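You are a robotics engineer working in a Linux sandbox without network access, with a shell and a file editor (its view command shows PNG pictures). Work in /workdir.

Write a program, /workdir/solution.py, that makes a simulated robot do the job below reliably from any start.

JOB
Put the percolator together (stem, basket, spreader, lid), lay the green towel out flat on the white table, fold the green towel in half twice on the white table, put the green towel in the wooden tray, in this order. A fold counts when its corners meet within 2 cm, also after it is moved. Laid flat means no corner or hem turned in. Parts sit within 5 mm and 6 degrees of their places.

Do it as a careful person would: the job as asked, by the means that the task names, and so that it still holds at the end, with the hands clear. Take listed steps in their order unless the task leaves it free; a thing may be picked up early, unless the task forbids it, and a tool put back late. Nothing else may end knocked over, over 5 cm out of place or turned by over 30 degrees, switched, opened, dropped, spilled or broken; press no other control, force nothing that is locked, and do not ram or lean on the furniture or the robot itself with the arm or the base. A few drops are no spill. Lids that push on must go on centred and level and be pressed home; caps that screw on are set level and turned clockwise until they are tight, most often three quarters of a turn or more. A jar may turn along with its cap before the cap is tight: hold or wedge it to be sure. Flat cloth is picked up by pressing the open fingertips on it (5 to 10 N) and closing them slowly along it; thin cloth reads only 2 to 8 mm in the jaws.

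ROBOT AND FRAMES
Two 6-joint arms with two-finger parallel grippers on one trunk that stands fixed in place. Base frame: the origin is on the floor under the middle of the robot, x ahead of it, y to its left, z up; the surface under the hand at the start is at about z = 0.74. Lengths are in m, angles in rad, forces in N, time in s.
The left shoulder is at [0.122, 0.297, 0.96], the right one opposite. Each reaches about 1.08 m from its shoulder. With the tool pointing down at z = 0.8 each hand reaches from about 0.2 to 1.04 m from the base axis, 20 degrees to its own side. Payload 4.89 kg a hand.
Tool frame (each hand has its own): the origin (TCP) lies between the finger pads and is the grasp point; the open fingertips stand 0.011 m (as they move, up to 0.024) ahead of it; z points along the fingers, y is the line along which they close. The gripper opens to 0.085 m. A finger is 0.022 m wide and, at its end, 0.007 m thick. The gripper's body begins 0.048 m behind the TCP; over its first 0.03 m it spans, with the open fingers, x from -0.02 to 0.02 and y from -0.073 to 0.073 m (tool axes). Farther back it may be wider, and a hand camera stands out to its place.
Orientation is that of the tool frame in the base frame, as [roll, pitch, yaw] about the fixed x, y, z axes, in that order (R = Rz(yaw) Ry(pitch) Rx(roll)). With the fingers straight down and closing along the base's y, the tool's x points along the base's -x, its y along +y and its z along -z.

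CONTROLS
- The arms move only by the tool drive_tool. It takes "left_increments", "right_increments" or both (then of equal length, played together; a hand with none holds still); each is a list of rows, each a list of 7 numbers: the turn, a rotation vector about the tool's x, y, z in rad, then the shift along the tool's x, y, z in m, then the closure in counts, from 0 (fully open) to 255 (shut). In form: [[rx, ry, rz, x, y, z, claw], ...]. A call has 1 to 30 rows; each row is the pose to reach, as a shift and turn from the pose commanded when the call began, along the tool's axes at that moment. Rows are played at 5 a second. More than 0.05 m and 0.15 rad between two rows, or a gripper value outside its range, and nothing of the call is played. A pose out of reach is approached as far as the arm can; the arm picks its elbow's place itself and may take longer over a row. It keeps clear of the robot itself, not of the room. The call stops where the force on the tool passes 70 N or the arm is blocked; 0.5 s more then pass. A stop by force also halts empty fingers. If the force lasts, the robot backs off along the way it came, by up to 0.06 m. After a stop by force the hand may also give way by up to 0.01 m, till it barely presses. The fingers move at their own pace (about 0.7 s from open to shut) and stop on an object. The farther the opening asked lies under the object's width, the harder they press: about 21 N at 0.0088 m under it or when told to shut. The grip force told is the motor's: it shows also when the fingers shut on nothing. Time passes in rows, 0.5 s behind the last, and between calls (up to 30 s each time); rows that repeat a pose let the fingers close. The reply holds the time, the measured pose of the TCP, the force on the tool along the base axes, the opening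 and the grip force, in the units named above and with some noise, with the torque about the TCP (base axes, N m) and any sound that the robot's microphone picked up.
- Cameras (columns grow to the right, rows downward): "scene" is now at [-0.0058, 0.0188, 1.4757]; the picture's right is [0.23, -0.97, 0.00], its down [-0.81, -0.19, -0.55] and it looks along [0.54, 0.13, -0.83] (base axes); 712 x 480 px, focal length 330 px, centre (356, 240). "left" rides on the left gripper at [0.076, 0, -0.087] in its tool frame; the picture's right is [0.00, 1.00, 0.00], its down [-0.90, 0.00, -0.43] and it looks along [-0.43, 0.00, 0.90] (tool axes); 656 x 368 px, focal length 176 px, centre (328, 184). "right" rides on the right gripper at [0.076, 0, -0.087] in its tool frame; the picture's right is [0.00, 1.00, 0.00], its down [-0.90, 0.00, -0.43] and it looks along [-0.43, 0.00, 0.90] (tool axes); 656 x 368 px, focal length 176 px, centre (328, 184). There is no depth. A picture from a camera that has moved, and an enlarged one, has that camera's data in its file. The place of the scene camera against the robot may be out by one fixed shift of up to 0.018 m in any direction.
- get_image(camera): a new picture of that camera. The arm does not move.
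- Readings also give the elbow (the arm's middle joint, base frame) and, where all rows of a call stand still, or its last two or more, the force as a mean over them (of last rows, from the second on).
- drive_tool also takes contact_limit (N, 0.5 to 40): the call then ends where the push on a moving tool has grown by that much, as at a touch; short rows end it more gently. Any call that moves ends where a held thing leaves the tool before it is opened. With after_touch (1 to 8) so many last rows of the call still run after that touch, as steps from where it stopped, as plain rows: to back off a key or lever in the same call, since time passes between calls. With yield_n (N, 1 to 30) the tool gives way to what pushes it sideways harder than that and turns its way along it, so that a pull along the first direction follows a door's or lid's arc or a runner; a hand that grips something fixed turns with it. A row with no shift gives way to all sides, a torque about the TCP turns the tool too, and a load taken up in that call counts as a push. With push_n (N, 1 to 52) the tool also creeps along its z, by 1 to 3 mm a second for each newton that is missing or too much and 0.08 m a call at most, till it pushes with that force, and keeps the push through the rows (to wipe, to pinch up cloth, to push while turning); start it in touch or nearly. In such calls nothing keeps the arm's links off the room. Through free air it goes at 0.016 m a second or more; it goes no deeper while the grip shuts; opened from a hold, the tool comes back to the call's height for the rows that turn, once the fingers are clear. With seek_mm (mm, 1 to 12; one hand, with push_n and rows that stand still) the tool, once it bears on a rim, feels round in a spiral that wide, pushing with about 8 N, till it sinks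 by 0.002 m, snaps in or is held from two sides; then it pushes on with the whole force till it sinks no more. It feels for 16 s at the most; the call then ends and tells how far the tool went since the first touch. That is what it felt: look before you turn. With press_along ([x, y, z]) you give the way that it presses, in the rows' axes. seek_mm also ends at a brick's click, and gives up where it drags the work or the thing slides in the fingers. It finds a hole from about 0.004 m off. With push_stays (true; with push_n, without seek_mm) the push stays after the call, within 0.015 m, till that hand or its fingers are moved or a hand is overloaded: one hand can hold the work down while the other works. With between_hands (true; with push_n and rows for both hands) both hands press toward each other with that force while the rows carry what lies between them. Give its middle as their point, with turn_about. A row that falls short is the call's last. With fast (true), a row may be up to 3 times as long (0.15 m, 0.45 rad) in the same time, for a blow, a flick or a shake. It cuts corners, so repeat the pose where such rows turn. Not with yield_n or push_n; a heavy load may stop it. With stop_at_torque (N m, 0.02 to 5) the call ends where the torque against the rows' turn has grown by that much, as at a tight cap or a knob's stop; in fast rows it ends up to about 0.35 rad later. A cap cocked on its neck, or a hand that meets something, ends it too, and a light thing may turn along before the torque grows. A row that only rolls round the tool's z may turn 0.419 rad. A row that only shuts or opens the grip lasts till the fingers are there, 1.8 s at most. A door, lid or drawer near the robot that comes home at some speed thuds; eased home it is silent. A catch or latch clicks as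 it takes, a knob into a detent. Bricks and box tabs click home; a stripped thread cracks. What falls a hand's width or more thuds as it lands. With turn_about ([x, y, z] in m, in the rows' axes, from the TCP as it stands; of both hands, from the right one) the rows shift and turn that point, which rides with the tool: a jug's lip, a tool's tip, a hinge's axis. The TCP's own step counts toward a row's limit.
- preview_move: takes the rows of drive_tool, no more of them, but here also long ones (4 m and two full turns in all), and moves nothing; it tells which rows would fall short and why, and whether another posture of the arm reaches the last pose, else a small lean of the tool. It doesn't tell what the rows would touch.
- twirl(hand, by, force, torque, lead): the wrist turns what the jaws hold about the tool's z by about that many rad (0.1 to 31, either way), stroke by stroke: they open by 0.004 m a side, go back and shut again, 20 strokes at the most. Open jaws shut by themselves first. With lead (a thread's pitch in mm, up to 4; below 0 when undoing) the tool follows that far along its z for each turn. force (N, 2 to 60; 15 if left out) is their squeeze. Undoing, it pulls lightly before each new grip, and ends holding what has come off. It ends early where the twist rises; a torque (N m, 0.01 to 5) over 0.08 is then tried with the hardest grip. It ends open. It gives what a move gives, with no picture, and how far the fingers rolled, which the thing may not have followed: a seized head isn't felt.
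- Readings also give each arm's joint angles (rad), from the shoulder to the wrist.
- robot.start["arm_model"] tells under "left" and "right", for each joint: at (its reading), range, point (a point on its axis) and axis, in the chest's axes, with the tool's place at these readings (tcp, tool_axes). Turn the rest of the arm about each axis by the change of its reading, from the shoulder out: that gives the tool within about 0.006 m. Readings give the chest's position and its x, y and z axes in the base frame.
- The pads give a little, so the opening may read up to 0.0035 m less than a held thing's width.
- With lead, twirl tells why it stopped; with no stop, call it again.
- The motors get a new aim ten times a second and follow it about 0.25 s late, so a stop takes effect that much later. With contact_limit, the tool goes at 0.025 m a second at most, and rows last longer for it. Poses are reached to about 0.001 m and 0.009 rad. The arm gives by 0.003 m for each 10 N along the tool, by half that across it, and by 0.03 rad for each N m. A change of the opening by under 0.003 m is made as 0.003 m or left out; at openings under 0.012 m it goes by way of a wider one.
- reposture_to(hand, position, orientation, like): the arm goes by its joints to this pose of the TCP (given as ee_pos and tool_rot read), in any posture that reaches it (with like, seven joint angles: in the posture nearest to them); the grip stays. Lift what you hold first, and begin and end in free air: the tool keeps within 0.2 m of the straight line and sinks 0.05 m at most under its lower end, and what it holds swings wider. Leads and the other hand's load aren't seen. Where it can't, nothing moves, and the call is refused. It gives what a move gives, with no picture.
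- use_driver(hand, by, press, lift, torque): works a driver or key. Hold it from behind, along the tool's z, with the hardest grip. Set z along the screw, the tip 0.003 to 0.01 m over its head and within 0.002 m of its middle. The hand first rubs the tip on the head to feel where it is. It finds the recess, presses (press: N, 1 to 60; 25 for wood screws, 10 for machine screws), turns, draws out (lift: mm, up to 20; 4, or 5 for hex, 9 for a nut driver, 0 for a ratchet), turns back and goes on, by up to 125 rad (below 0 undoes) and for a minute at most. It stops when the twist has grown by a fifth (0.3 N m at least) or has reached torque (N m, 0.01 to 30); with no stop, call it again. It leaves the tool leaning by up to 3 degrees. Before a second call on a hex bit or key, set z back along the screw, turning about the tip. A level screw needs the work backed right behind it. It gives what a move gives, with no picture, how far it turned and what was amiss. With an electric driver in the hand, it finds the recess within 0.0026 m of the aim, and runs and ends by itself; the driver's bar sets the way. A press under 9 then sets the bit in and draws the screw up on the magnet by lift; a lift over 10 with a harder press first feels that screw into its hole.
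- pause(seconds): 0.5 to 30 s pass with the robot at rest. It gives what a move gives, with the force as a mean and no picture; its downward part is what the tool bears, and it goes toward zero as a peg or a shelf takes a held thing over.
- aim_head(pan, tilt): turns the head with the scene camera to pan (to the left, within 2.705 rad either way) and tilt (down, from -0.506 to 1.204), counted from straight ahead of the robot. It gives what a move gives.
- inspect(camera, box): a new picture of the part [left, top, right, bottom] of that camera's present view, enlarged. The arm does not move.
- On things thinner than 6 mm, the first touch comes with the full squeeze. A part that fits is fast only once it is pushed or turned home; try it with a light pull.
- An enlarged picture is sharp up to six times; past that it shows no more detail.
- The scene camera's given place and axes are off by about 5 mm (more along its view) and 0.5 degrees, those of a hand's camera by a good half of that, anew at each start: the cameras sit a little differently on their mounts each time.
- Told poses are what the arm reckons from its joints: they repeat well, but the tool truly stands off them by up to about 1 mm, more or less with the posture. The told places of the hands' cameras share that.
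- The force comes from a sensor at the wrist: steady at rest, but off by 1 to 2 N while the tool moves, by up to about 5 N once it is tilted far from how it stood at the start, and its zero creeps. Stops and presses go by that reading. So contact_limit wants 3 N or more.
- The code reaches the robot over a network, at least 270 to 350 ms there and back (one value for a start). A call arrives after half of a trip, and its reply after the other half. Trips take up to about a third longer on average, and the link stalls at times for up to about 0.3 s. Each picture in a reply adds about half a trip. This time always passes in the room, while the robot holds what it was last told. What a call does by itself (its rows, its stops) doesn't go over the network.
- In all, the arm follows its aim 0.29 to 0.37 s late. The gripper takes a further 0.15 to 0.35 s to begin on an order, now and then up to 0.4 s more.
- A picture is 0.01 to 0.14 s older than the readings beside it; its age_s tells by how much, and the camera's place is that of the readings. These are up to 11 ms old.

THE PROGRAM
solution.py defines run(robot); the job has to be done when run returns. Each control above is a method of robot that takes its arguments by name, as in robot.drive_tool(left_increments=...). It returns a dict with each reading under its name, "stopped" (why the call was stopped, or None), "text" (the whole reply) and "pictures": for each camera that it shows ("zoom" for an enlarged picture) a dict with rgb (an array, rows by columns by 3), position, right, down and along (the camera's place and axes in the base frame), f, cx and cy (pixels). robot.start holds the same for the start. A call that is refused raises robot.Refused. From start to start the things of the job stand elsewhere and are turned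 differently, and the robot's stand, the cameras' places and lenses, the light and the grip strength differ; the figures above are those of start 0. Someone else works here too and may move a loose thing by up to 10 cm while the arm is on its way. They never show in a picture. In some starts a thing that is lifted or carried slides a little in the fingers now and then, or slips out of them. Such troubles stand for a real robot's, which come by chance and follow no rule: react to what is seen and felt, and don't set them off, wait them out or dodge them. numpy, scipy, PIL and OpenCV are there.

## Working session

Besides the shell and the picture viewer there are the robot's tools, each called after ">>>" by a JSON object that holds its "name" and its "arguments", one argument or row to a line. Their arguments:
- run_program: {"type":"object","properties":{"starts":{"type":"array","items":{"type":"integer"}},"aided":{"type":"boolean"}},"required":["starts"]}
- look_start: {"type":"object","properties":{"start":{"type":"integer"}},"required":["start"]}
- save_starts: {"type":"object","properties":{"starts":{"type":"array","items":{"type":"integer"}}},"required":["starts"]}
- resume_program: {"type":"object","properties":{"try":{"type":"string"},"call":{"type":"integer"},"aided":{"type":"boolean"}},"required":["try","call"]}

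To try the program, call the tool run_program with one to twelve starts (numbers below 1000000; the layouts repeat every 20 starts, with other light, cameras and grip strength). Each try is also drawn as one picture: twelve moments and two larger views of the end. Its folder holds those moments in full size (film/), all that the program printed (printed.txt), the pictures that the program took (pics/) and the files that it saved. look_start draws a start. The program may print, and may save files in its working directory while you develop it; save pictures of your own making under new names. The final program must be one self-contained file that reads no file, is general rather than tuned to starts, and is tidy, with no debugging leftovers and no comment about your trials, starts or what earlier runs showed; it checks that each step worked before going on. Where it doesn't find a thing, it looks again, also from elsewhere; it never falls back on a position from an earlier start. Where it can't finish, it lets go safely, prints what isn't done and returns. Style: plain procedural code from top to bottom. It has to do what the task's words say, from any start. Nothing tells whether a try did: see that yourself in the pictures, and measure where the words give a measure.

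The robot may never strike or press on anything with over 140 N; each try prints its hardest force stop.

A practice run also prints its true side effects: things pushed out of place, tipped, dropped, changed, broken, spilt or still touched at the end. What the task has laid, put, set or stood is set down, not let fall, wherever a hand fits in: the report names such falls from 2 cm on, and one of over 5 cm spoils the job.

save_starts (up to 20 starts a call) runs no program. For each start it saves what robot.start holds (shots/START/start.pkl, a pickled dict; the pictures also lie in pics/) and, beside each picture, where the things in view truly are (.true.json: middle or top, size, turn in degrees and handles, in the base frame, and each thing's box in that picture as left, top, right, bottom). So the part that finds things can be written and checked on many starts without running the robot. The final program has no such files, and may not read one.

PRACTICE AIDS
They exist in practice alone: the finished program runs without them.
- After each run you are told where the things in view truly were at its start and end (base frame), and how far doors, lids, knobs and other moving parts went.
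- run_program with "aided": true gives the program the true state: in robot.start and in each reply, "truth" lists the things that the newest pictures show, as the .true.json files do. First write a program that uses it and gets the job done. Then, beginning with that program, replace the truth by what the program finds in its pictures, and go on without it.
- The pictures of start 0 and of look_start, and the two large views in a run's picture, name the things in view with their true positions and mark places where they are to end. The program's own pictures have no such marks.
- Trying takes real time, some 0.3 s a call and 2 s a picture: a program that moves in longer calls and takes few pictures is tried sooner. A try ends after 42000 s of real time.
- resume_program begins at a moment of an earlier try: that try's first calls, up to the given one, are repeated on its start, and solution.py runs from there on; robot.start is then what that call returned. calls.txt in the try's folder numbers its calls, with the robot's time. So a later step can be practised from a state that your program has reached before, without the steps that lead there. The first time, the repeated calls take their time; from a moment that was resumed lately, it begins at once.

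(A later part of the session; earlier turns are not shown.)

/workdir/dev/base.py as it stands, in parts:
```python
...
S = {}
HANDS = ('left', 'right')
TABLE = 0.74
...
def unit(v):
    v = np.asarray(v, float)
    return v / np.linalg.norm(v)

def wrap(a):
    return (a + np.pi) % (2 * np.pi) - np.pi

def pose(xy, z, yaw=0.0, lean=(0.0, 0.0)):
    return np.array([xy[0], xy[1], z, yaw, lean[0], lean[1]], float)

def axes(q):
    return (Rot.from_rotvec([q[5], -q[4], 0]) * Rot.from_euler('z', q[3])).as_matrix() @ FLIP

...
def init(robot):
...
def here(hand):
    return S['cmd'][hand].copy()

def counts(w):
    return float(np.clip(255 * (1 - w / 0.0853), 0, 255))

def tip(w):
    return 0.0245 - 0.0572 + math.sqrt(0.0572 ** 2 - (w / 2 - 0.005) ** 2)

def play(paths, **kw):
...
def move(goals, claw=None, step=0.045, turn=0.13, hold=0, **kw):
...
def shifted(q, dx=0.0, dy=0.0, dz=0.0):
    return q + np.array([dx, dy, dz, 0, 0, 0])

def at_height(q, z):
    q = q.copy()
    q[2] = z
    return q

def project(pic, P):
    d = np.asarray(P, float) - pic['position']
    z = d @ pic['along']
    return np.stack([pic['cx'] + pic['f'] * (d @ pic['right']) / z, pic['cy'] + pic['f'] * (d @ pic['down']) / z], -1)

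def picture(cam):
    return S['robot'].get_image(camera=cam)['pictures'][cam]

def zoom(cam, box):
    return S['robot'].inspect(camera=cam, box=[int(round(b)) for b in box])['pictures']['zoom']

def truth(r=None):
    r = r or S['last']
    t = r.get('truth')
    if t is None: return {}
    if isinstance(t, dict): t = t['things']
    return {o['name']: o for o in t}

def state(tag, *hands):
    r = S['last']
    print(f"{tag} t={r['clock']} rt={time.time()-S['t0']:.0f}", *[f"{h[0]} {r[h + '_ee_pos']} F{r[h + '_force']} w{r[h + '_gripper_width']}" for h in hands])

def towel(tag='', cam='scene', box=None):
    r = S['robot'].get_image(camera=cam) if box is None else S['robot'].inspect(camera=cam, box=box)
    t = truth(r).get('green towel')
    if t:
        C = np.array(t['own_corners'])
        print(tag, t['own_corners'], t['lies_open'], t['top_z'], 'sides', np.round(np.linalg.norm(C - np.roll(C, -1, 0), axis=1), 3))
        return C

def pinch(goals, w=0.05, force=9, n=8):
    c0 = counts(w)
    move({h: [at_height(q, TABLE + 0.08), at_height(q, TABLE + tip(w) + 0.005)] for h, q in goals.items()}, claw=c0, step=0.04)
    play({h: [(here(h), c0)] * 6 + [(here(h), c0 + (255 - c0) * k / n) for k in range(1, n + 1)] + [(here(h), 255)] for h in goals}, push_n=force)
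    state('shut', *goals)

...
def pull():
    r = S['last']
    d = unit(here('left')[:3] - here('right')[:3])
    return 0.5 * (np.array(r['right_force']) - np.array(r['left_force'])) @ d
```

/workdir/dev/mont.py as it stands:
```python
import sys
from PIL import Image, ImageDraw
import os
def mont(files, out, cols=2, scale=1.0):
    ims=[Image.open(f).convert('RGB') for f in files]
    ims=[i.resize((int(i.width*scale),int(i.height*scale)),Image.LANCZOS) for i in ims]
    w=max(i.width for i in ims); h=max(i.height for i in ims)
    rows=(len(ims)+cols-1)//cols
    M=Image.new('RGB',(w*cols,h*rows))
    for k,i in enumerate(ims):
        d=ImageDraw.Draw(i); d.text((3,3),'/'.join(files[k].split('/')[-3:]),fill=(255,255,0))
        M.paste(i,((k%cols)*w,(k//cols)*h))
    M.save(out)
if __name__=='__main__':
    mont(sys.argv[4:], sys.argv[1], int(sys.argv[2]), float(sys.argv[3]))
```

View /workdir/tmp/a.png

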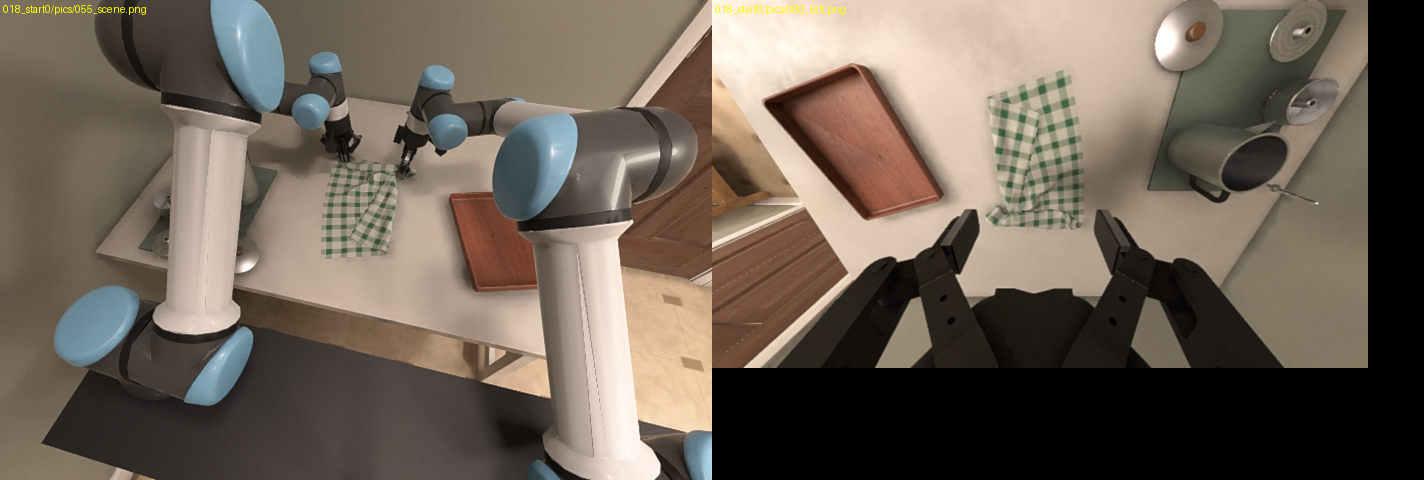

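```bash
cd /workdir; cat > dev/t6.py <<'E'
def run(robot):
    init(robot)
    C = towel('start', 'left')
    zoom('left', [240, 60, 420, 240])
    b = unit([0.6, -0.8])
    yaw = math.atan2(b[0], -b[1])
    pinch({'left': pose(C[1, :2] + 0.033 * b, 0, yaw)}, w=0.04, force=7)
    zoom('left', [228, 130, 428, 250])
    if S['last']['left_gripper_width'] < 0.001: return
    move({'left': [pose((0.47, 0.09), 0.84, yaw), pose((0.44, 0.0), 0.83, yaw + 0.7), pose((0.41, -0.06), 0.77, 2.2)]}, step=0.03)
    move({'left': here('left')}, claw=counts(0.04), hold=2)
    move({'left': [shifted(here('left'), dz=0.08), pose((0.52, 0.1), 1.05, 0)]}, claw=0)
    towel('laid', 'left')
    robot.pause(seconds=0.5)
E
cat dev/base.py dev/t6.py > solution.py
```

```text
(no output)
```

>>> {"name": "resume_program", "arguments": {
  "try": "runs/018_start0",
  "call": 39,
  "aided": true
}}

```text
start 0: the program ran to its end; ended at 142 s after 10 calls; force stops 0; side effects: none; picture: runs/019_start0/film.png
truly, at the start (base frame, m): pump stem middle [0.611, 0.65, 0.811], turned 152.0 degrees; coffee basket middle [0.445, 0.648, 0.769], turned 88.0 degrees; spreader disc middle [0.333, 0.6, 0.757], turned -102.0 degrees; percolator lid middle [0.339, 0.403, 0.765], turned -118.0 degrees; green towel middle [0.541, 0.255, 0.757], its own corners [[0.518, 0.381, 0.741], [0.453, 0.284, 0.741], [0.621, 0.194, 0.741], [0.587, 0.373, 0.741]], 31% lying open; white table top [0.675, 0.145, 0.74], turned -90.0 degrees; linen tray top [0.554, -0.25, 0.745], turned -73.0 degrees; percolator pot middle [0.546, 0.485, 0.814], turned -90.0 degrees; draining board middle [0.475, 0.545, 0.744], turned -90.0 degrees; wooden tray middle [0.554, -0.25, 0.754], turned -73.0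 degrees
truly, at the end (base frame, m): pump stem middle [0.611, 0.65, 0.811], turned 152.0 degrees; coffee basket middle [0.445, 0.648, 0.769], turned 88.0 degrees; spreader disc middle [0.333, 0.6, 0.757], turned -102.0 degrees; percolator lid middle [0.339, 0.403, 0.765], turned -118.0 degrees; green towel middle [0.544, 0.065, 0.745], its own corners [[0.644, -0.043, 0.741], [0.406, -0.059, 0.743], [0.304, 0.117, 0.741], [0.652, 0.223, 0.743]], 64% lying open; white table top [0.675, 0.145, 0.74], turned -90.0 degrees; linen tray top [0.554, -0.25, 0.745], turned -73.0 degrees; wooden tray middle [0.554, -0.25, 0.754], turned -73.0 degrees
start [[0.692, 0.028, 0.743], [0.467, 0.145, 0.744], [0.382, 0.202, 0.741], [0.742, 0.253, 0.743]] 0.57 0.775 sides [0.254 0.102 0.364 0.23 ]
shut t=128.6 rt=38 l [0.4875, 0.1176, 0.7661] F[-0.9, 0.4, 6.2] w0.0024
laid [[0.644, -0.043, 0.741], [0.406, -0.059, 0.743], [0.304, 0.117, 0.741], [0.652, 0.223, 0.743]] 0.64 0.765 sides [0.239 0.203 0.364 0.266]
```

```bash
cd /workdir; R=$(ls -d runs/* | tail -1); python3 dev/mont.py tmp/a.png 2 1 $(ls $R/pics/*png | tail -n 3); tail -n 4 $R/calls.txt | tr '\n' ';'
```

```text
46 135.3 s drive_tool;47 140.1 s drive_tool;48 140.5 s get_image;49 142.0 s pause;
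```

View /workdir/tmp/a.png

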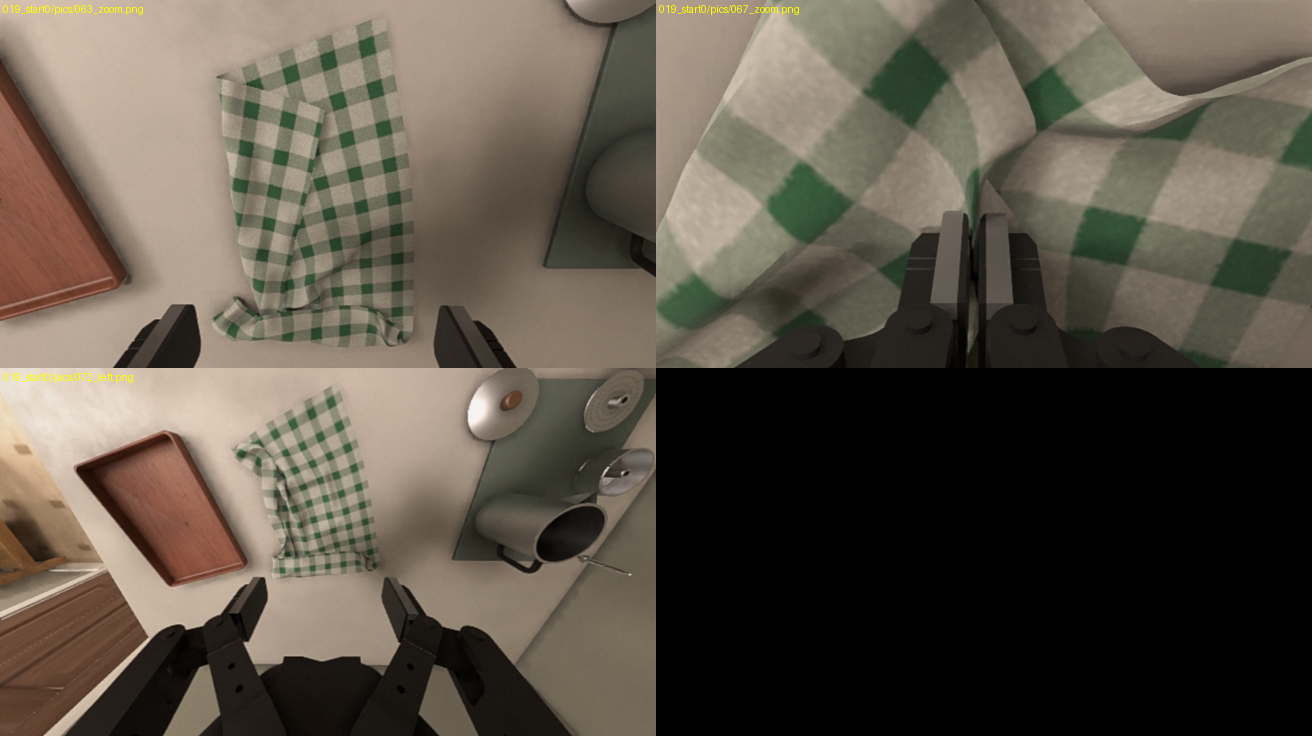

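```bash
cd /workdir; cat > dev/util.py <<'E'
import json, numpy as np, cv2, glob
from PIL import Image
def load(path):
    path = path[:-4] if path.endswith('.png') else path
    j = json.load(open(path + '.json'))
    p = {k: (np.array(v) if isinstance(v, list) else v) for k, v in j.items()}
    p['rgb'] = np.array(Image.open(path + '.png').convert('RGB'))
    return p
def project(pic, P):
    d = np.asarray(P, float) - pic['position']
    z = d @ pic['along']
    return np.stack([pic['cx'] + pic['f'] * (d @ pic['right']) / z, pic['cy'] + pic['f'] * (d @ pic['down']) / z], -1)
def ortho(pic, x0, x1, y0, y1, res=0.001, z=0.741):
    X, Y = np.meshgrid(np.arange(x0, x1, res), np.arange(y0, y1, res), indexing='ij')
    uv = project(pic, np.stack([X, Y, np.full_like(X, z)], -1)).astype(np.float32) - 0.5
    return cv2.remap(pic['rgb'], uv[..., 0], uv[..., 1], cv2.INTER_LINEAR)
def grid(im, x0, y0, res, every=0.05):
    im = im.copy()
    for x in np.arange(np.ceil(x0 / every) * every, x0 + im.shape[0] * res, every):
        r = int(round((x - x0) / res)); cv2.line(im, (0, r), (8, r), (255, 0, 0)); cv2.putText(im, '%.2f' % x, (10, r + 3), 0, 0.35, (255, 0, 0))
    for y in np.arange(np.ceil(y0 / every) * every, y0 + im.shape[1] * res, every):
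        c = int(round((y - y0) / res)); cv2.line(im, (c, 0), (c, 8), (255, 0, 0)); cv2.putText(im, '%.2f' % y, (c - 12, 20), 0, 0.35, (255, 0, 0))
    return im
def save(im, path):
    Image.fromarray(np.clip(im, 0, 255).astype(np.uint8)).save(path)
E
python3 - <<'E'
import sys; sys.path.insert(0,'dev')
from util import *
p=load('runs/019_start0/pics/063_zoom')
im=ortho(p,0.34,0.82,-0.03,0.31,0.0007)
for c in [[0.692, 0.028], [0.467, 0.145], [0.382, 0.202], [0.742, 0.253]]:
    cv2.circle(im,(int((c[1]+0.03)/0.0007),int((c[0]-0.34)/0.0007)),3,(255,0,255))
save(grid(im,0.34,-0.03,0.0007),'tmp/a.png')
E
```

```text
(no output)
```

View /workdir/tmp/a.png

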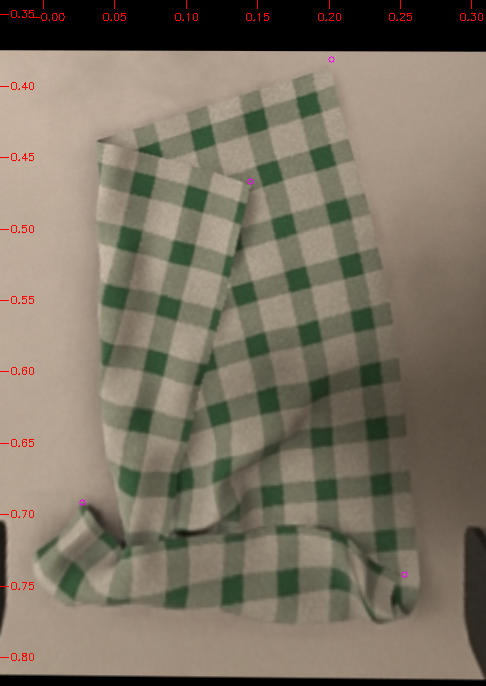

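```bash
cd /workdir; cat > dev/t6.py <<'E'
def yaw_for(d, near):
    y = math.atan2(-d[0], d[1])
    return near + wrap(2 * (y - near)) / 2
def run(robot):
    init(robot)
    C = towel('start', 'left')
    l1, s1 = np.array([0.97, -0.24]), np.array([-0.25, -0.97])
    l2, s2 = np.array([0.97, 0.25]), np.array([0.29, -0.96])
    y1, y2 = yaw_for(l1, 1.57), yaw_for(l2, -1.57)
    move({'left': pose((0.45, 0.42), 1.02, y2), 'right': pose((0.48, 0.1), 0.9, y1)})
    pinch({'right': pose(C[1, :2] + 0.032 * l1 + 0.011 * s1, 0, y1)}, w=0.045, force=7)
    zoom('right', [228, 130, 428, 250])
    if S['last']['right_gripper_width'] < 0.001: return
    move({'right': [pose((0.485, 0.07), 0.83, y1), pose((0.48, -0.0), 0.82, y1 + 0.4)]}, step=0.03)
    move({'left': pose((0.42, 0.22), 0.9, y2)})
    C = towel('right holds', 'left')
    pinch({'left': pose(C[2, :2] + 0.032 * l2 + 0.011 * s2, 0, y2)}, w=0.045, force=7)
    zoom('left', [228, 130, 428, 250])
    move({'left': [pose((0.42, 0.215), 0.86, y2), pose((0.45, 0.24), 1.22, -1.57)], 'right': [pose((0.47, 0.0), 0.86, 1.8), pose((0.45, 0.005), 1.22, 1.57)]}, step=0.035, hold=2)
    state('hang', *HANDS)
    for k in range(6):
        print(pull())
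        if pull() > 1.0: break
        move({'left': shifted(here('left'), dy=0.003), 'right': shifted(here('right'), dy=-0.003)}, hold=2)
    state('taut', *HANDS)
    towel('taut')
    robot.pause(seconds=0.5)
E
cat dev/base.py dev/t6.py > solution.py
```

```text
(no output)
```

>>> {"name": "resume_program", "arguments": {
  "try": "runs/018_start0",
  "call": 39,
  "aided": true
}}

```text
start 0: the program ran to its end; ended at 150 s after 14 calls; force stops 0; side effects: green towel is still touched; picture: runs/020_start0/film.png
truly, at the start (base frame, m): pump stem middle [0.611, 0.65, 0.811], turned 152.0 degrees; coffee basket middle [0.445, 0.648, 0.769], turned 88.0 degrees; spreader disc middle [0.333, 0.6, 0.757], turned -102.0 degrees; percolator lid middle [0.339, 0.403, 0.765], turned -118.0 degrees; green towel middle [0.541, 0.255, 0.757], its own corners [[0.518, 0.381, 0.741], [0.453, 0.284, 0.741], [0.621, 0.194, 0.741], [0.587, 0.373, 0.741]], 31% lying open; white table top [0.675, 0.145, 0.74], turned -90.0 degrees; linen tray top [0.554, -0.25, 0.745], turned -73.0 degrees; percolator pot middle [0.546, 0.485, 0.814], turned -90.0 degrees; draining board middle [0.475, 0.545, 0.744], turned -90.0 degrees; wooden tray middle [0.554, -0.25, 0.754], turned -73.0 degrees
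truly, at the end (base frame, m): pump stem middle [0.611, 0.65, 0.811], turned 152.0 degrees; coffee basket middle [0.445, 0.648, 0.769], turned 88.0 degrees; spreader disc middle [0.333, 0.6, 0.757], turned -102.0 degrees; percolator lid middle [0.339, 0.403, 0.765], turned -118.0 degrees; green towel middle [0.453, 0.107, 1.011], its own corners [[0.517, 0.013, 0.798], [0.447, 0.027, 1.184], [0.439, 0.253, 1.18], [0.46, 0.233, 0.792]], 9% lying open; white table top [0.675, 0.145, 0.74], turned -90.0 degrees; linen tray top [0.554, -0.25, 0.745], turned -73.0 degrees
start [[0.692, 0.028, 0.743], [0.467, 0.145, 0.744], [0.382, 0.202, 0.741], [0.742, 0.253, 0.743]] 0.57 0.775 sides [0.254 0.102 0.364 0.23 ]
shut t=130.0 rt=48 r [0.4964, 0.1272, 0.7662] F[0.3, 0.1, 6.8] w0.0069
right holds [[0.689, 0.004, 0.741], [0.471, 0.014, 0.779], [0.374, 0.186, 0.741], [0.731, 0.254, 0.743]] 0.65 0.809 sides [0.222 0.201 0.363 0.254]
shut t=143.6 rt=111 l [0.4083, 0.1827, 0.7658] F[0.2, 0.0, 2.7] w0.0024
hang t=148.3 rt=136 l [0.4493, 0.2409, 1.2184] F[-0.2, -3.7, -0.6] w0.0024 r [0.4495, 0.0071, 1.2205] F[0.3, 3.8, 0.1] w0.0024
3.749768033170945
taut t=148.3 rt=136 l [0.4493, 0.2409, 1.2184] F[-0.2, -3.7, -0.6] w0.0024 r [0.4495, 0.0071, 1.2205] F[0.3, 3.8, 0.1] w0.0024
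taut [[0.516, 0.01, 0.797], [0.447, 0.027, 1.184], [0.439, 0.253, 1.18], [0.471, 0.231, 0.794]] 0.09 1.211 sides [0.393 0.226 0.388 0.226]
```

```bash
cd /workdir; R=$(ls -d runs/* | tail -1); python3 dev/mont.py tmp/a.png 2 0.9 $(ls $R/pics/*png | tail -n 4); tail -n 4 $R/calls.txt | tr '\n' ';'
```

```text
50 144.0 s inspect;51 148.3 s drive_tool;52 148.6 s get_image;53 150.1 s pause;
```

View /workdir/tmp/a.png

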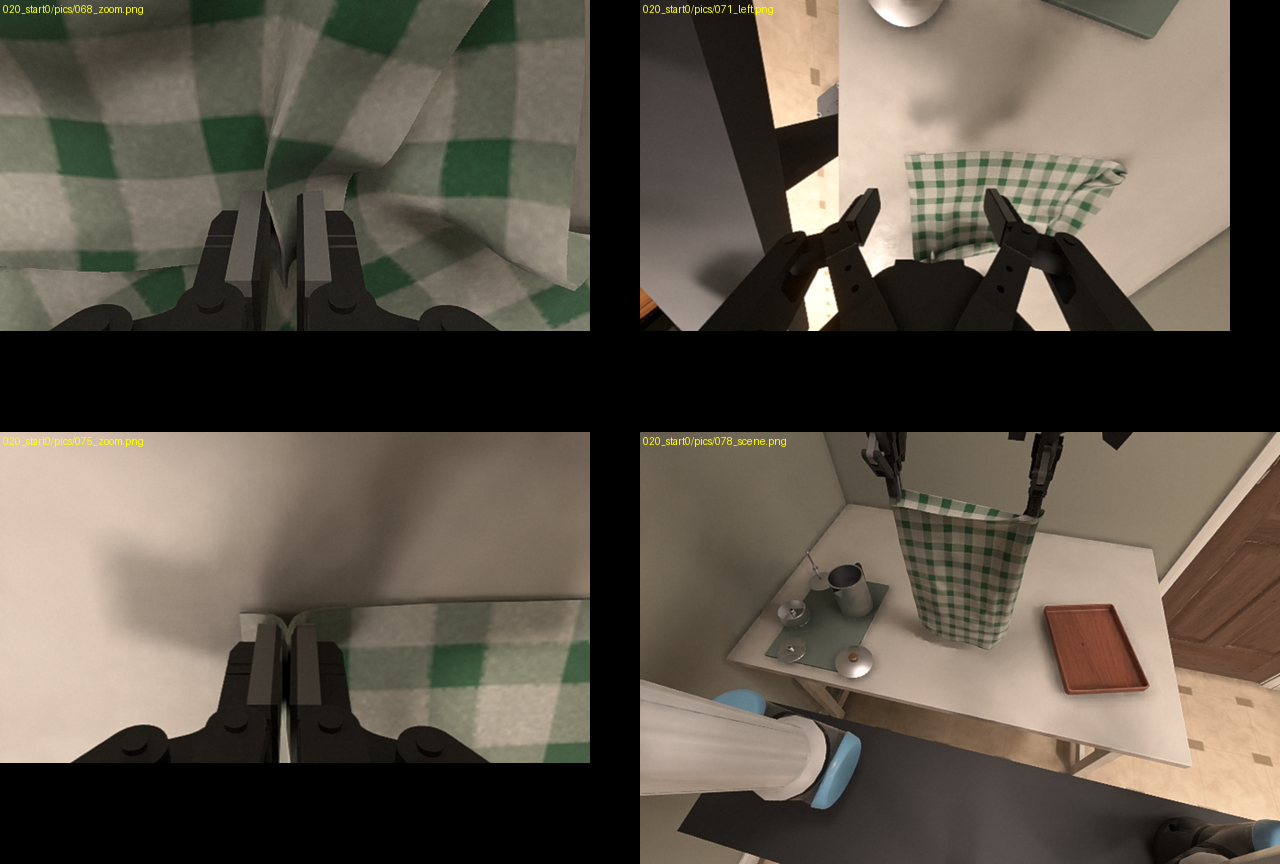

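```bash
cd /workdir; cat >> dev/base.py <<'E'

def arm_points(hand, q):
    side = 1 if hand == 'left' else -1
    base = np.array([0.06, 0.42 * side, 0.96])
    z = axes(q)[:, 2]
    wrist = q[:3] - 0.242 * z
    d = wrist - base
    az = math.atan2(d[1], d[0]) + side * math.asin(min(1, 0.1333 / np.hypot(d[0], d[1])))
    n = np.array([-math.sin(az), math.cos(az), 0])
    bend = wrist - 0.0997 * unit(np.cross(z, n))
    return base, bend + side * 0.1333 * n, bend, wrist, az

def stretch(hand, q):
    base, end = arm_points(hand, q)[:2]
    return np.linalg.norm(end - base)

def yaw_for(d, near):
    y = math.atan2(-d[0], d[1])
    return near + wrap(2 * (y - near)) / 2
E
cat > dev/t6.py <<'E'
def run(robot):
    init(robot)
    def via(h, x, z, lean):
        q = here(h); q[0] = x; q[2] = z; q[4] = lean; q[1] += 0.002 * (1 if h == 'right' else -1)
        print(h, round(stretch(h, q), 3))
        return q
    move({h: [via(h, 0.80, 1.21, 0.7), via(h, 0.80, 1.15, 0.7), via(h, 0.46, 0.83, 0.4), via(h, 0.39, 0.79, 0.1), via(h, 0.37, 0.768, 0)] for h in HANDS}, step=0.035)
    state('laid', *HANDS)
    towel('laid')
    w = 0.045; c0 = counts(w)
    play({h: [(at_height(shifted(here(h), dx=-w * j / 10), TABLE + 0.002 + tip(w * j / 5)), 255 + (c0 - 255) * j / 5) for j in range(0, 6)] for h in HANDS})
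    state('opened', *HANDS)
    move({h: shifted(here(h), dz=0.08) for h in HANDS})
    move({'left': pose((0.55, 0.16), 1.1, -1.57), 'right': pose((0.5, -0.3), 1.0, 0)}, claw=0)
    towel('laid', 'left')
    zoom('left', [200, 60, 456, 204])
    robot.pause(seconds=0.5)
E
cat dev/base.py dev/t6.py > solution.py
```

```text
(no output)
```

>>> {"name": "resume_program", "arguments": {
  "try": "runs/020_start0",
  "call": 51,
  "aided": true
}}

```text
start 0: the program ran to its end; ended at 167 s after 9 calls; force stops 0; side effects: none; picture: runs/021_start0/film.png
truly, at the start (base frame, m): pump stem middle [0.611, 0.65, 0.811], turned 152.0 degrees; coffee basket middle [0.445, 0.648, 0.769], turned 88.0 degrees; spreader disc middle [0.333, 0.6, 0.757], turned -102.0 degrees; percolator lid middle [0.339, 0.403, 0.765], turned -118.0 degrees; green towel middle [0.541, 0.255, 0.757], its own corners [[0.518, 0.381, 0.741], [0.453, 0.284, 0.741], [0.621, 0.194, 0.741], [0.587, 0.373, 0.741]], 31% lying open; white table top [0.675, 0.145, 0.74], turned -90.0 degrees; linen tray top [0.554, -0.25, 0.745], turned -73.0 degrees; percolator pot middle [0.546, 0.485, 0.814], turned -90.0 degrees; draining board middle [0.475, 0.545, 0.744], turned -90.0 degrees; wooden tray middle [0.554, -0.25, 0.754], turned -73.0 degrees
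truly, at the end (base frame, m): pump stem middle [0.611, 0.65, 0.811], turned 152.0 degrees; coffee basket middle [0.445, 0.648, 0.769], turned 88.0 degrees; spreader disc middle [0.333, 0.6, 0.757], turned -102.0 degrees; percolator lid middle [0.339, 0.403, 0.765], turned -118.0 degrees; green towel middle [0.531, 0.095, 0.742], its own corners [[0.751, -0.057, 0.747], [0.315, -0.036, 0.773], [0.314, 0.247, 0.741], [0.754, 0.227, 0.741]], 97% lying open; white table top [0.675, 0.145, 0.74], turned -90.0 degrees; linen tray top [0.554, -0.25, 0.745], turned -73.0 degrees; wooden tray middle [0.554, -0.25, 0.754], turned -73.0 degrees; percolator pot middle [0.546, 0.485, 0.814], turned -90.0 degrees
left 0.639
left 0.606
left 0.243
left 0.237
left 0.238
right 0.736
right 0.707
right 0.419
right 0.415
right 0.416
laid t=156.7 rt=41 l [0.3706, 0.2395, 0.7678] F[0.5, -0.3, 0.2] w0.0024 r [0.3707, 0.0088, 0.7689] F[0.4, 0.4, 1.5] w0.0024
laid [[0.768, -0.049, 0.749], [0.382, 0.029, 0.742], [0.356, 0.25, 0.741], [0.773, 0.234, 0.741]] 0.87 0.766 sides [0.394 0.223 0.417 0.283]
opened t=159.4 rt=54 l [0.3475, 0.2395, 0.7636] F[0.5, 0.2, 2.0] w0.0452 r [0.348, 0.0092, 0.7645] F[0.7, 0.0, 2.0] w0.0448
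laid [[0.751, -0.057, 0.747], [0.315, -0.036, 0.773], [0.314, 0.247, 0.741], [0.754, 0.227, 0.741]] 0.97 0.773 sides [0.437 0.285 0.44  0.284]
```

```bash
cd /workdir; R=$(ls -d runs/* | tail -1); python3 dev/mont.py tmp/a.png 2 1 $(ls $R/pics/*png | tail -n 2); tail -n 6 $R/calls.txt | tr '\n' ';'
```

```text
55 159.4 s drive_tool;56 160.8 s drive_tool;57 164.5 s drive_tool;58 164.8 s get_image;59 165.3 s inspect;60 166.9 s pause;
```

View /workdir/tmp/a.png

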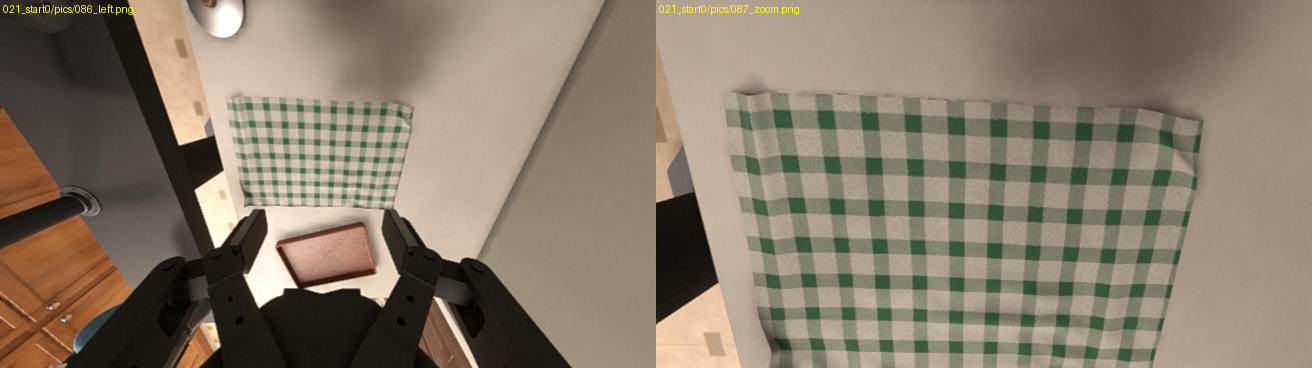

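```bash
cd /workdir; ls runs/021_start0/film; python3 - <<'E'
from PIL import Image
im=Image.open('runs/021_start0/film.png'); print(im.size)
w,h=im.size
im.crop((0,int(h*0.58),w,h)).save('tmp/a.png')
E
```

```text
00_111s.png
01_118s.png
02_118s.png
03_130s.png
04_138s.png
05_148s.png
06_148s.png
07_157s.png
08_157s.png
09_167s.png
10_167s.png
11_167s.png
(1280, 1000)
```

View /workdir/tmp/a.png

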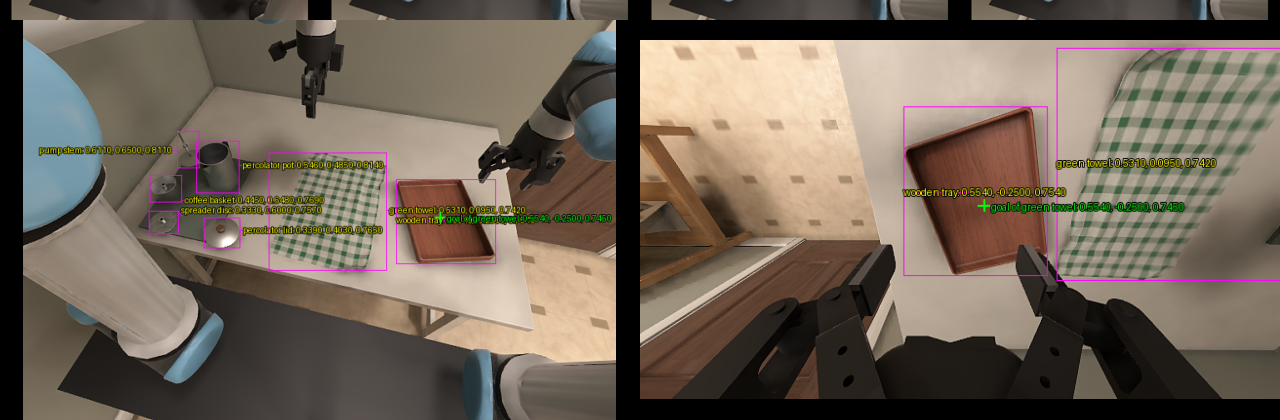

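```bash
cd /workdir; python3 - <<'E'
s=open('dev/base.py').read()
s=s.replace('''def picture(cam):
    return S['robot'].get_image(camera=cam)['pictures'][cam]

def zoom(cam, box):
    return S['robot'].inspect(camera=cam, box=[int(round(b)) for b in box])['pictures']['zoom']
''','''def keep(r, key):
    S['n'] = S.get('n', 0) + 1
    S['seen'] = truth(r)
    pickle.dump({'pic': r['pictures'][key], 'truth': truth(r), 'cmd': dict(S['cmd'])}, open('shot%03d.pkl' % S['n'], 'wb'))
    return r['pictures'][key]

def picture(cam):
    return keep(S['robot'].get_image(camera=cam), cam)

def zoom(cam, box):
    return keep(S['robot'].inspect(camera=cam, box=[int(round(b)) for b in box]), 'zoom')
''')
s=s.replace('''    r = S['robot'].get_image(camera=cam) if box is None else S['robot'].inspect(camera=cam, box=box)
    t = truth(r).get('green towel')
''','''    picture(cam) if box is None else zoom(cam, box)
    t = S['seen'].get('green towel')
''')
s+='''
def open_out(dirs, w, share=0.3):
    c0 = counts(w)
    play({h: [(at_height(shifted(here(h), *(np.array(d) * share * w * j / 5)), TABLE + 0.002 + tip(w * j / 5)), 255 + (c0 - 255) * j / 5) for j in range(0, 6)] for h, d in dirs.items()})
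    state('opened', *dirs)
    move({h: shifted(here(h), dz=0.08) for h in dirs})
'''
open('dev/base.py','w').write(s)
E
cat > dev/t6.py <<'E'
def run(robot):
    init(robot)
    C = towel('start', 'left')[:, :2]
    along, inw = unit(C[3] - C[2]), unit(C[1] - C[2])
    pl, pr = C[3] - 0.011 * along + 0.03 * inw, C[2] + 0.011 * along + 0.03 * inw
    y = yaw_for(inw, 0)
    move({'left': pose(pl, 0.95, y), 'right': pose(pr, 0.95, y)})
    pinch({'left': pose(pl, 0, y), 'right': pose(pr, 0, y)}, w=0.045, force=7)
    D = np.linalg.norm(pl - pr) - 0.004
    def both(c, z, ang, lean=0.0):
        u = np.array([math.cos(ang), math.sin(ang)])
        return {'left': pose(c + u * D / 2, z, ang, (lean, 0)), 'right': pose(c - u * D / 2, z, ang, (lean, 0))}
    c0 = (pl + pr) / 2
    yc = 0.16
    keys = [both(c0 + 0.05 * inw, 0.88, y), both(c0 + 0.12 * inw, 1.07, y)]
    keys += [both(np.array([0.55 + 0.04 * k, yc]), 1.07, y + (math.pi / 2 - y) * k / 4, 0.1 * k) for k in range(1, 5)]
    keys += [both(np.array([x, yc]), z, math.pi / 2, l) for x, z, l in [(0.74, 1.05, 0.4), (0.74, 1.0, 0.4), (0.54, 0.83, 0.3), (0.45, 0.79, 0.1), (0.43, 0.768, 0)]]
    move({h: [k[h] for k in keys] for h in HANDS}, step=0.035)
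    state('laid', *HANDS)
    towel('laid')
    open_out({h: (-1, 0) for h in HANDS}, 0.045)
    move({'left': pose((0.55, 0.16), 1.15, 0), 'right': pose((0.5, -0.3), 1.0, 0)}, claw=0)
    towel('laid', 'left')
    zoom('left', [200, 60, 456, 204])
    robot.pause(seconds=0.5)
E
cat dev/base.py dev/t6.py > solution.py
```

```text
(no output)
```

>>> {"name": "resume_program", "arguments": {
  "try": "runs/021_start0",
  "call": 57,
  "aided": true
}}

```text
start 0: the program crashed; ended at 183 s after 6 calls; force stops 0; side effects: green towel is still touched; picture: runs/022_start0/film.png
truly, at the start (base frame, m): pump stem middle [0.611, 0.65, 0.811], turned 152.0 degrees; coffee basket middle [0.445, 0.648, 0.769], turned 88.0 degrees; spreader disc middle [0.333, 0.6, 0.757], turned -102.0 degrees; percolator lid middle [0.339, 0.403, 0.765], turned -118.0 degrees; green towel middle [0.541, 0.255, 0.757], its own corners [[0.518, 0.381, 0.741], [0.453, 0.284, 0.741], [0.621, 0.194, 0.741], [0.587, 0.373, 0.741]], 31% lying open; white table top [0.675, 0.145, 0.74], turned -90.0 degrees; linen tray top [0.554, -0.25, 0.745], turned -73.0 degrees; percolator pot middle [0.546, 0.485, 0.814], turned -90.0 degrees; draining board middle [0.475, 0.545, 0.744], turned -90.0 degrees; wooden tray middle [0.554, -0.25, 0.754], turned -73.0 degrees
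truly, at the end (base frame, m): pump stem middle [0.611, 0.65, 0.811], turned 152.0 degrees; coffee basket middle [0.445, 0.648, 0.769], turned 88.0 degrees; spreader disc middle [0.333, 0.6, 0.757], turned -102.0 degrees; percolator lid middle [0.339, 0.403, 0.765], turned -118.0 degrees; green towel middle [0.577, 0.104, 0.776], its own corners [[0.81, -0.014, 0.744], [0.36, -0.014, 0.758], [0.385, 0.277, 0.741], [0.751, 0.141, 0.899]], 76% lying open; white table top [0.675, 0.145, 0.74], turned -90.0 degrees; linen tray top [0.554, -0.25, 0.745], turned -73.0 degrees; percolator pot middle [0.546, 0.485, 0.814], turned -90.0 degrees
start [[0.751, -0.057, 0.747], [0.315, -0.036, 0.773], [0.314, 0.247, 0.741], [0.754, 0.227, 0.741]] 0.97 0.773 sides [0.437 0.285 0.44  0.284]
stopped: stopped in row 13 (left hand): the arm was blocked (arm near the other arm); the commanded pose is now the mea
shut t=180.7 rt=55 l [0.7434, 0.1961, 0.7659] F[-1.1, 0.5, 7.0] w0.0108 r [0.3265, 0.2138, 0.7655] F[0.5, 1.2, 8.2] w0.006
Traceback (most recent call last):
  File "solution.py", line 194, in run
    move({h: [k[h] for k in keys] for h in HANDS}, step=0.035)
    ~~~~^^^^^^^^^^^^^^^^^^^^^^^^^^^^^^^^^^^^^^^^^^^^^^^^^^^^^^
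  File "solution.py", line 86, in move
    return play({h: p + [p[-1]] * hold for h, p in paths.items()}, **kw)
  File "solution.py", line 61, in play
    r = S['last'] = S['robot'].drive_tool(**args, **kw)
                    ~~~~~~~~~~~~~~~~~~~~~^^^^^^^^^^^^^^
Refused: row 1 steps farther than a row can; nothing moved
```

```bash
cd /workdir; R=$(ls -d runs/* | tail -1); ls $R; python3 dev/mont.py tmp/a.png 2 1 $(ls $R/pics/*png | tail -n 2); tail -n 6 $R/calls.txt | tr '\n' ';'
```

```text
calls.txt
film
film.png
pics
printed.txt
shot001.pkl
solution.py
57 164.5 s drive_tool;58 164.8 s get_image;59 168.4 s drive_tool;60 170.6 s drive_tool;61 180.7 s drive_tool;62 183.0 s drive_tool;
```

View /workdir/tmp/a.png

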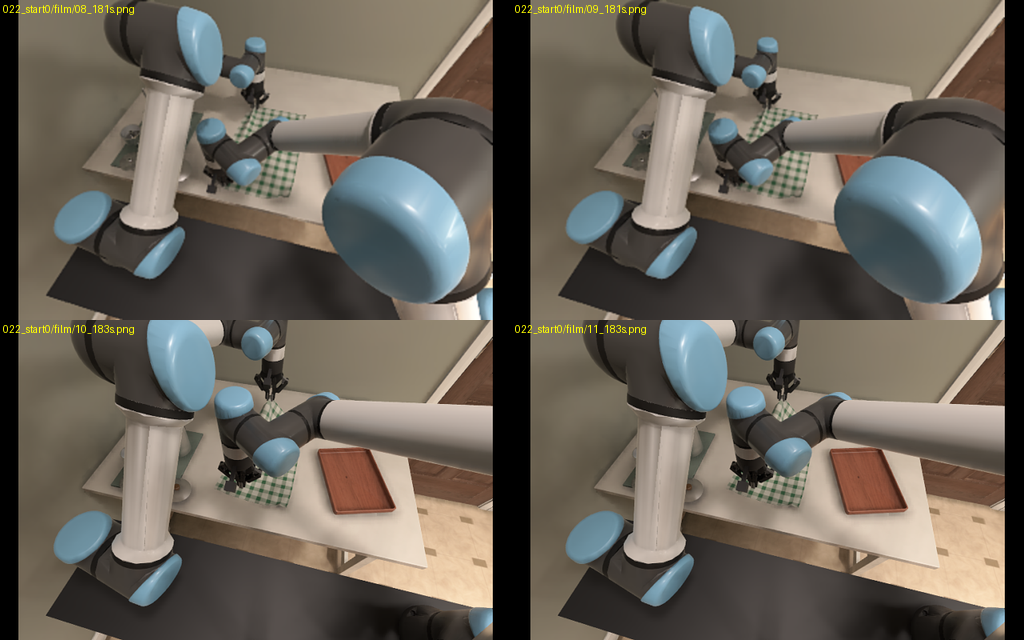

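```bash
cd /workdir; head -5 runs/022_start0/printed.txt; python3 dev/mont.py tmp/a.png 2 0.8 $(ls runs/022_start0/film/*png | tail -n 4); ls runs/022_start0/film
```

```text
start [[0.751, -0.057, 0.747], [0.315, -0.036, 0.773], [0.314, 0.247, 0.741], [0.754, 0.227, 0.741]] 0.97 0.773 sides [0.437 0.285 0.44  0.284]
stopped: stopped in row 13 (left hand): the arm was blocked (arm near the other arm); the commanded pose is now the mea
shut t=180.7 rt=55 l [0.7434, 0.1961, 0.7659] F[-1.1, 0.5, 7.0] w0.0108 r [0.3265, 0.2138, 0.7655] F[0.5, 1.2, 8.2] w0.006
Traceback (most recent call last):
00_144s.png
01_144s.png
02_155s.png
03_155s.png
04_155s.png
05_165s.png
06_165s.png
07_181s.png
08_181s.png
09_181s.png
10_183s.png
11_183s.png
```

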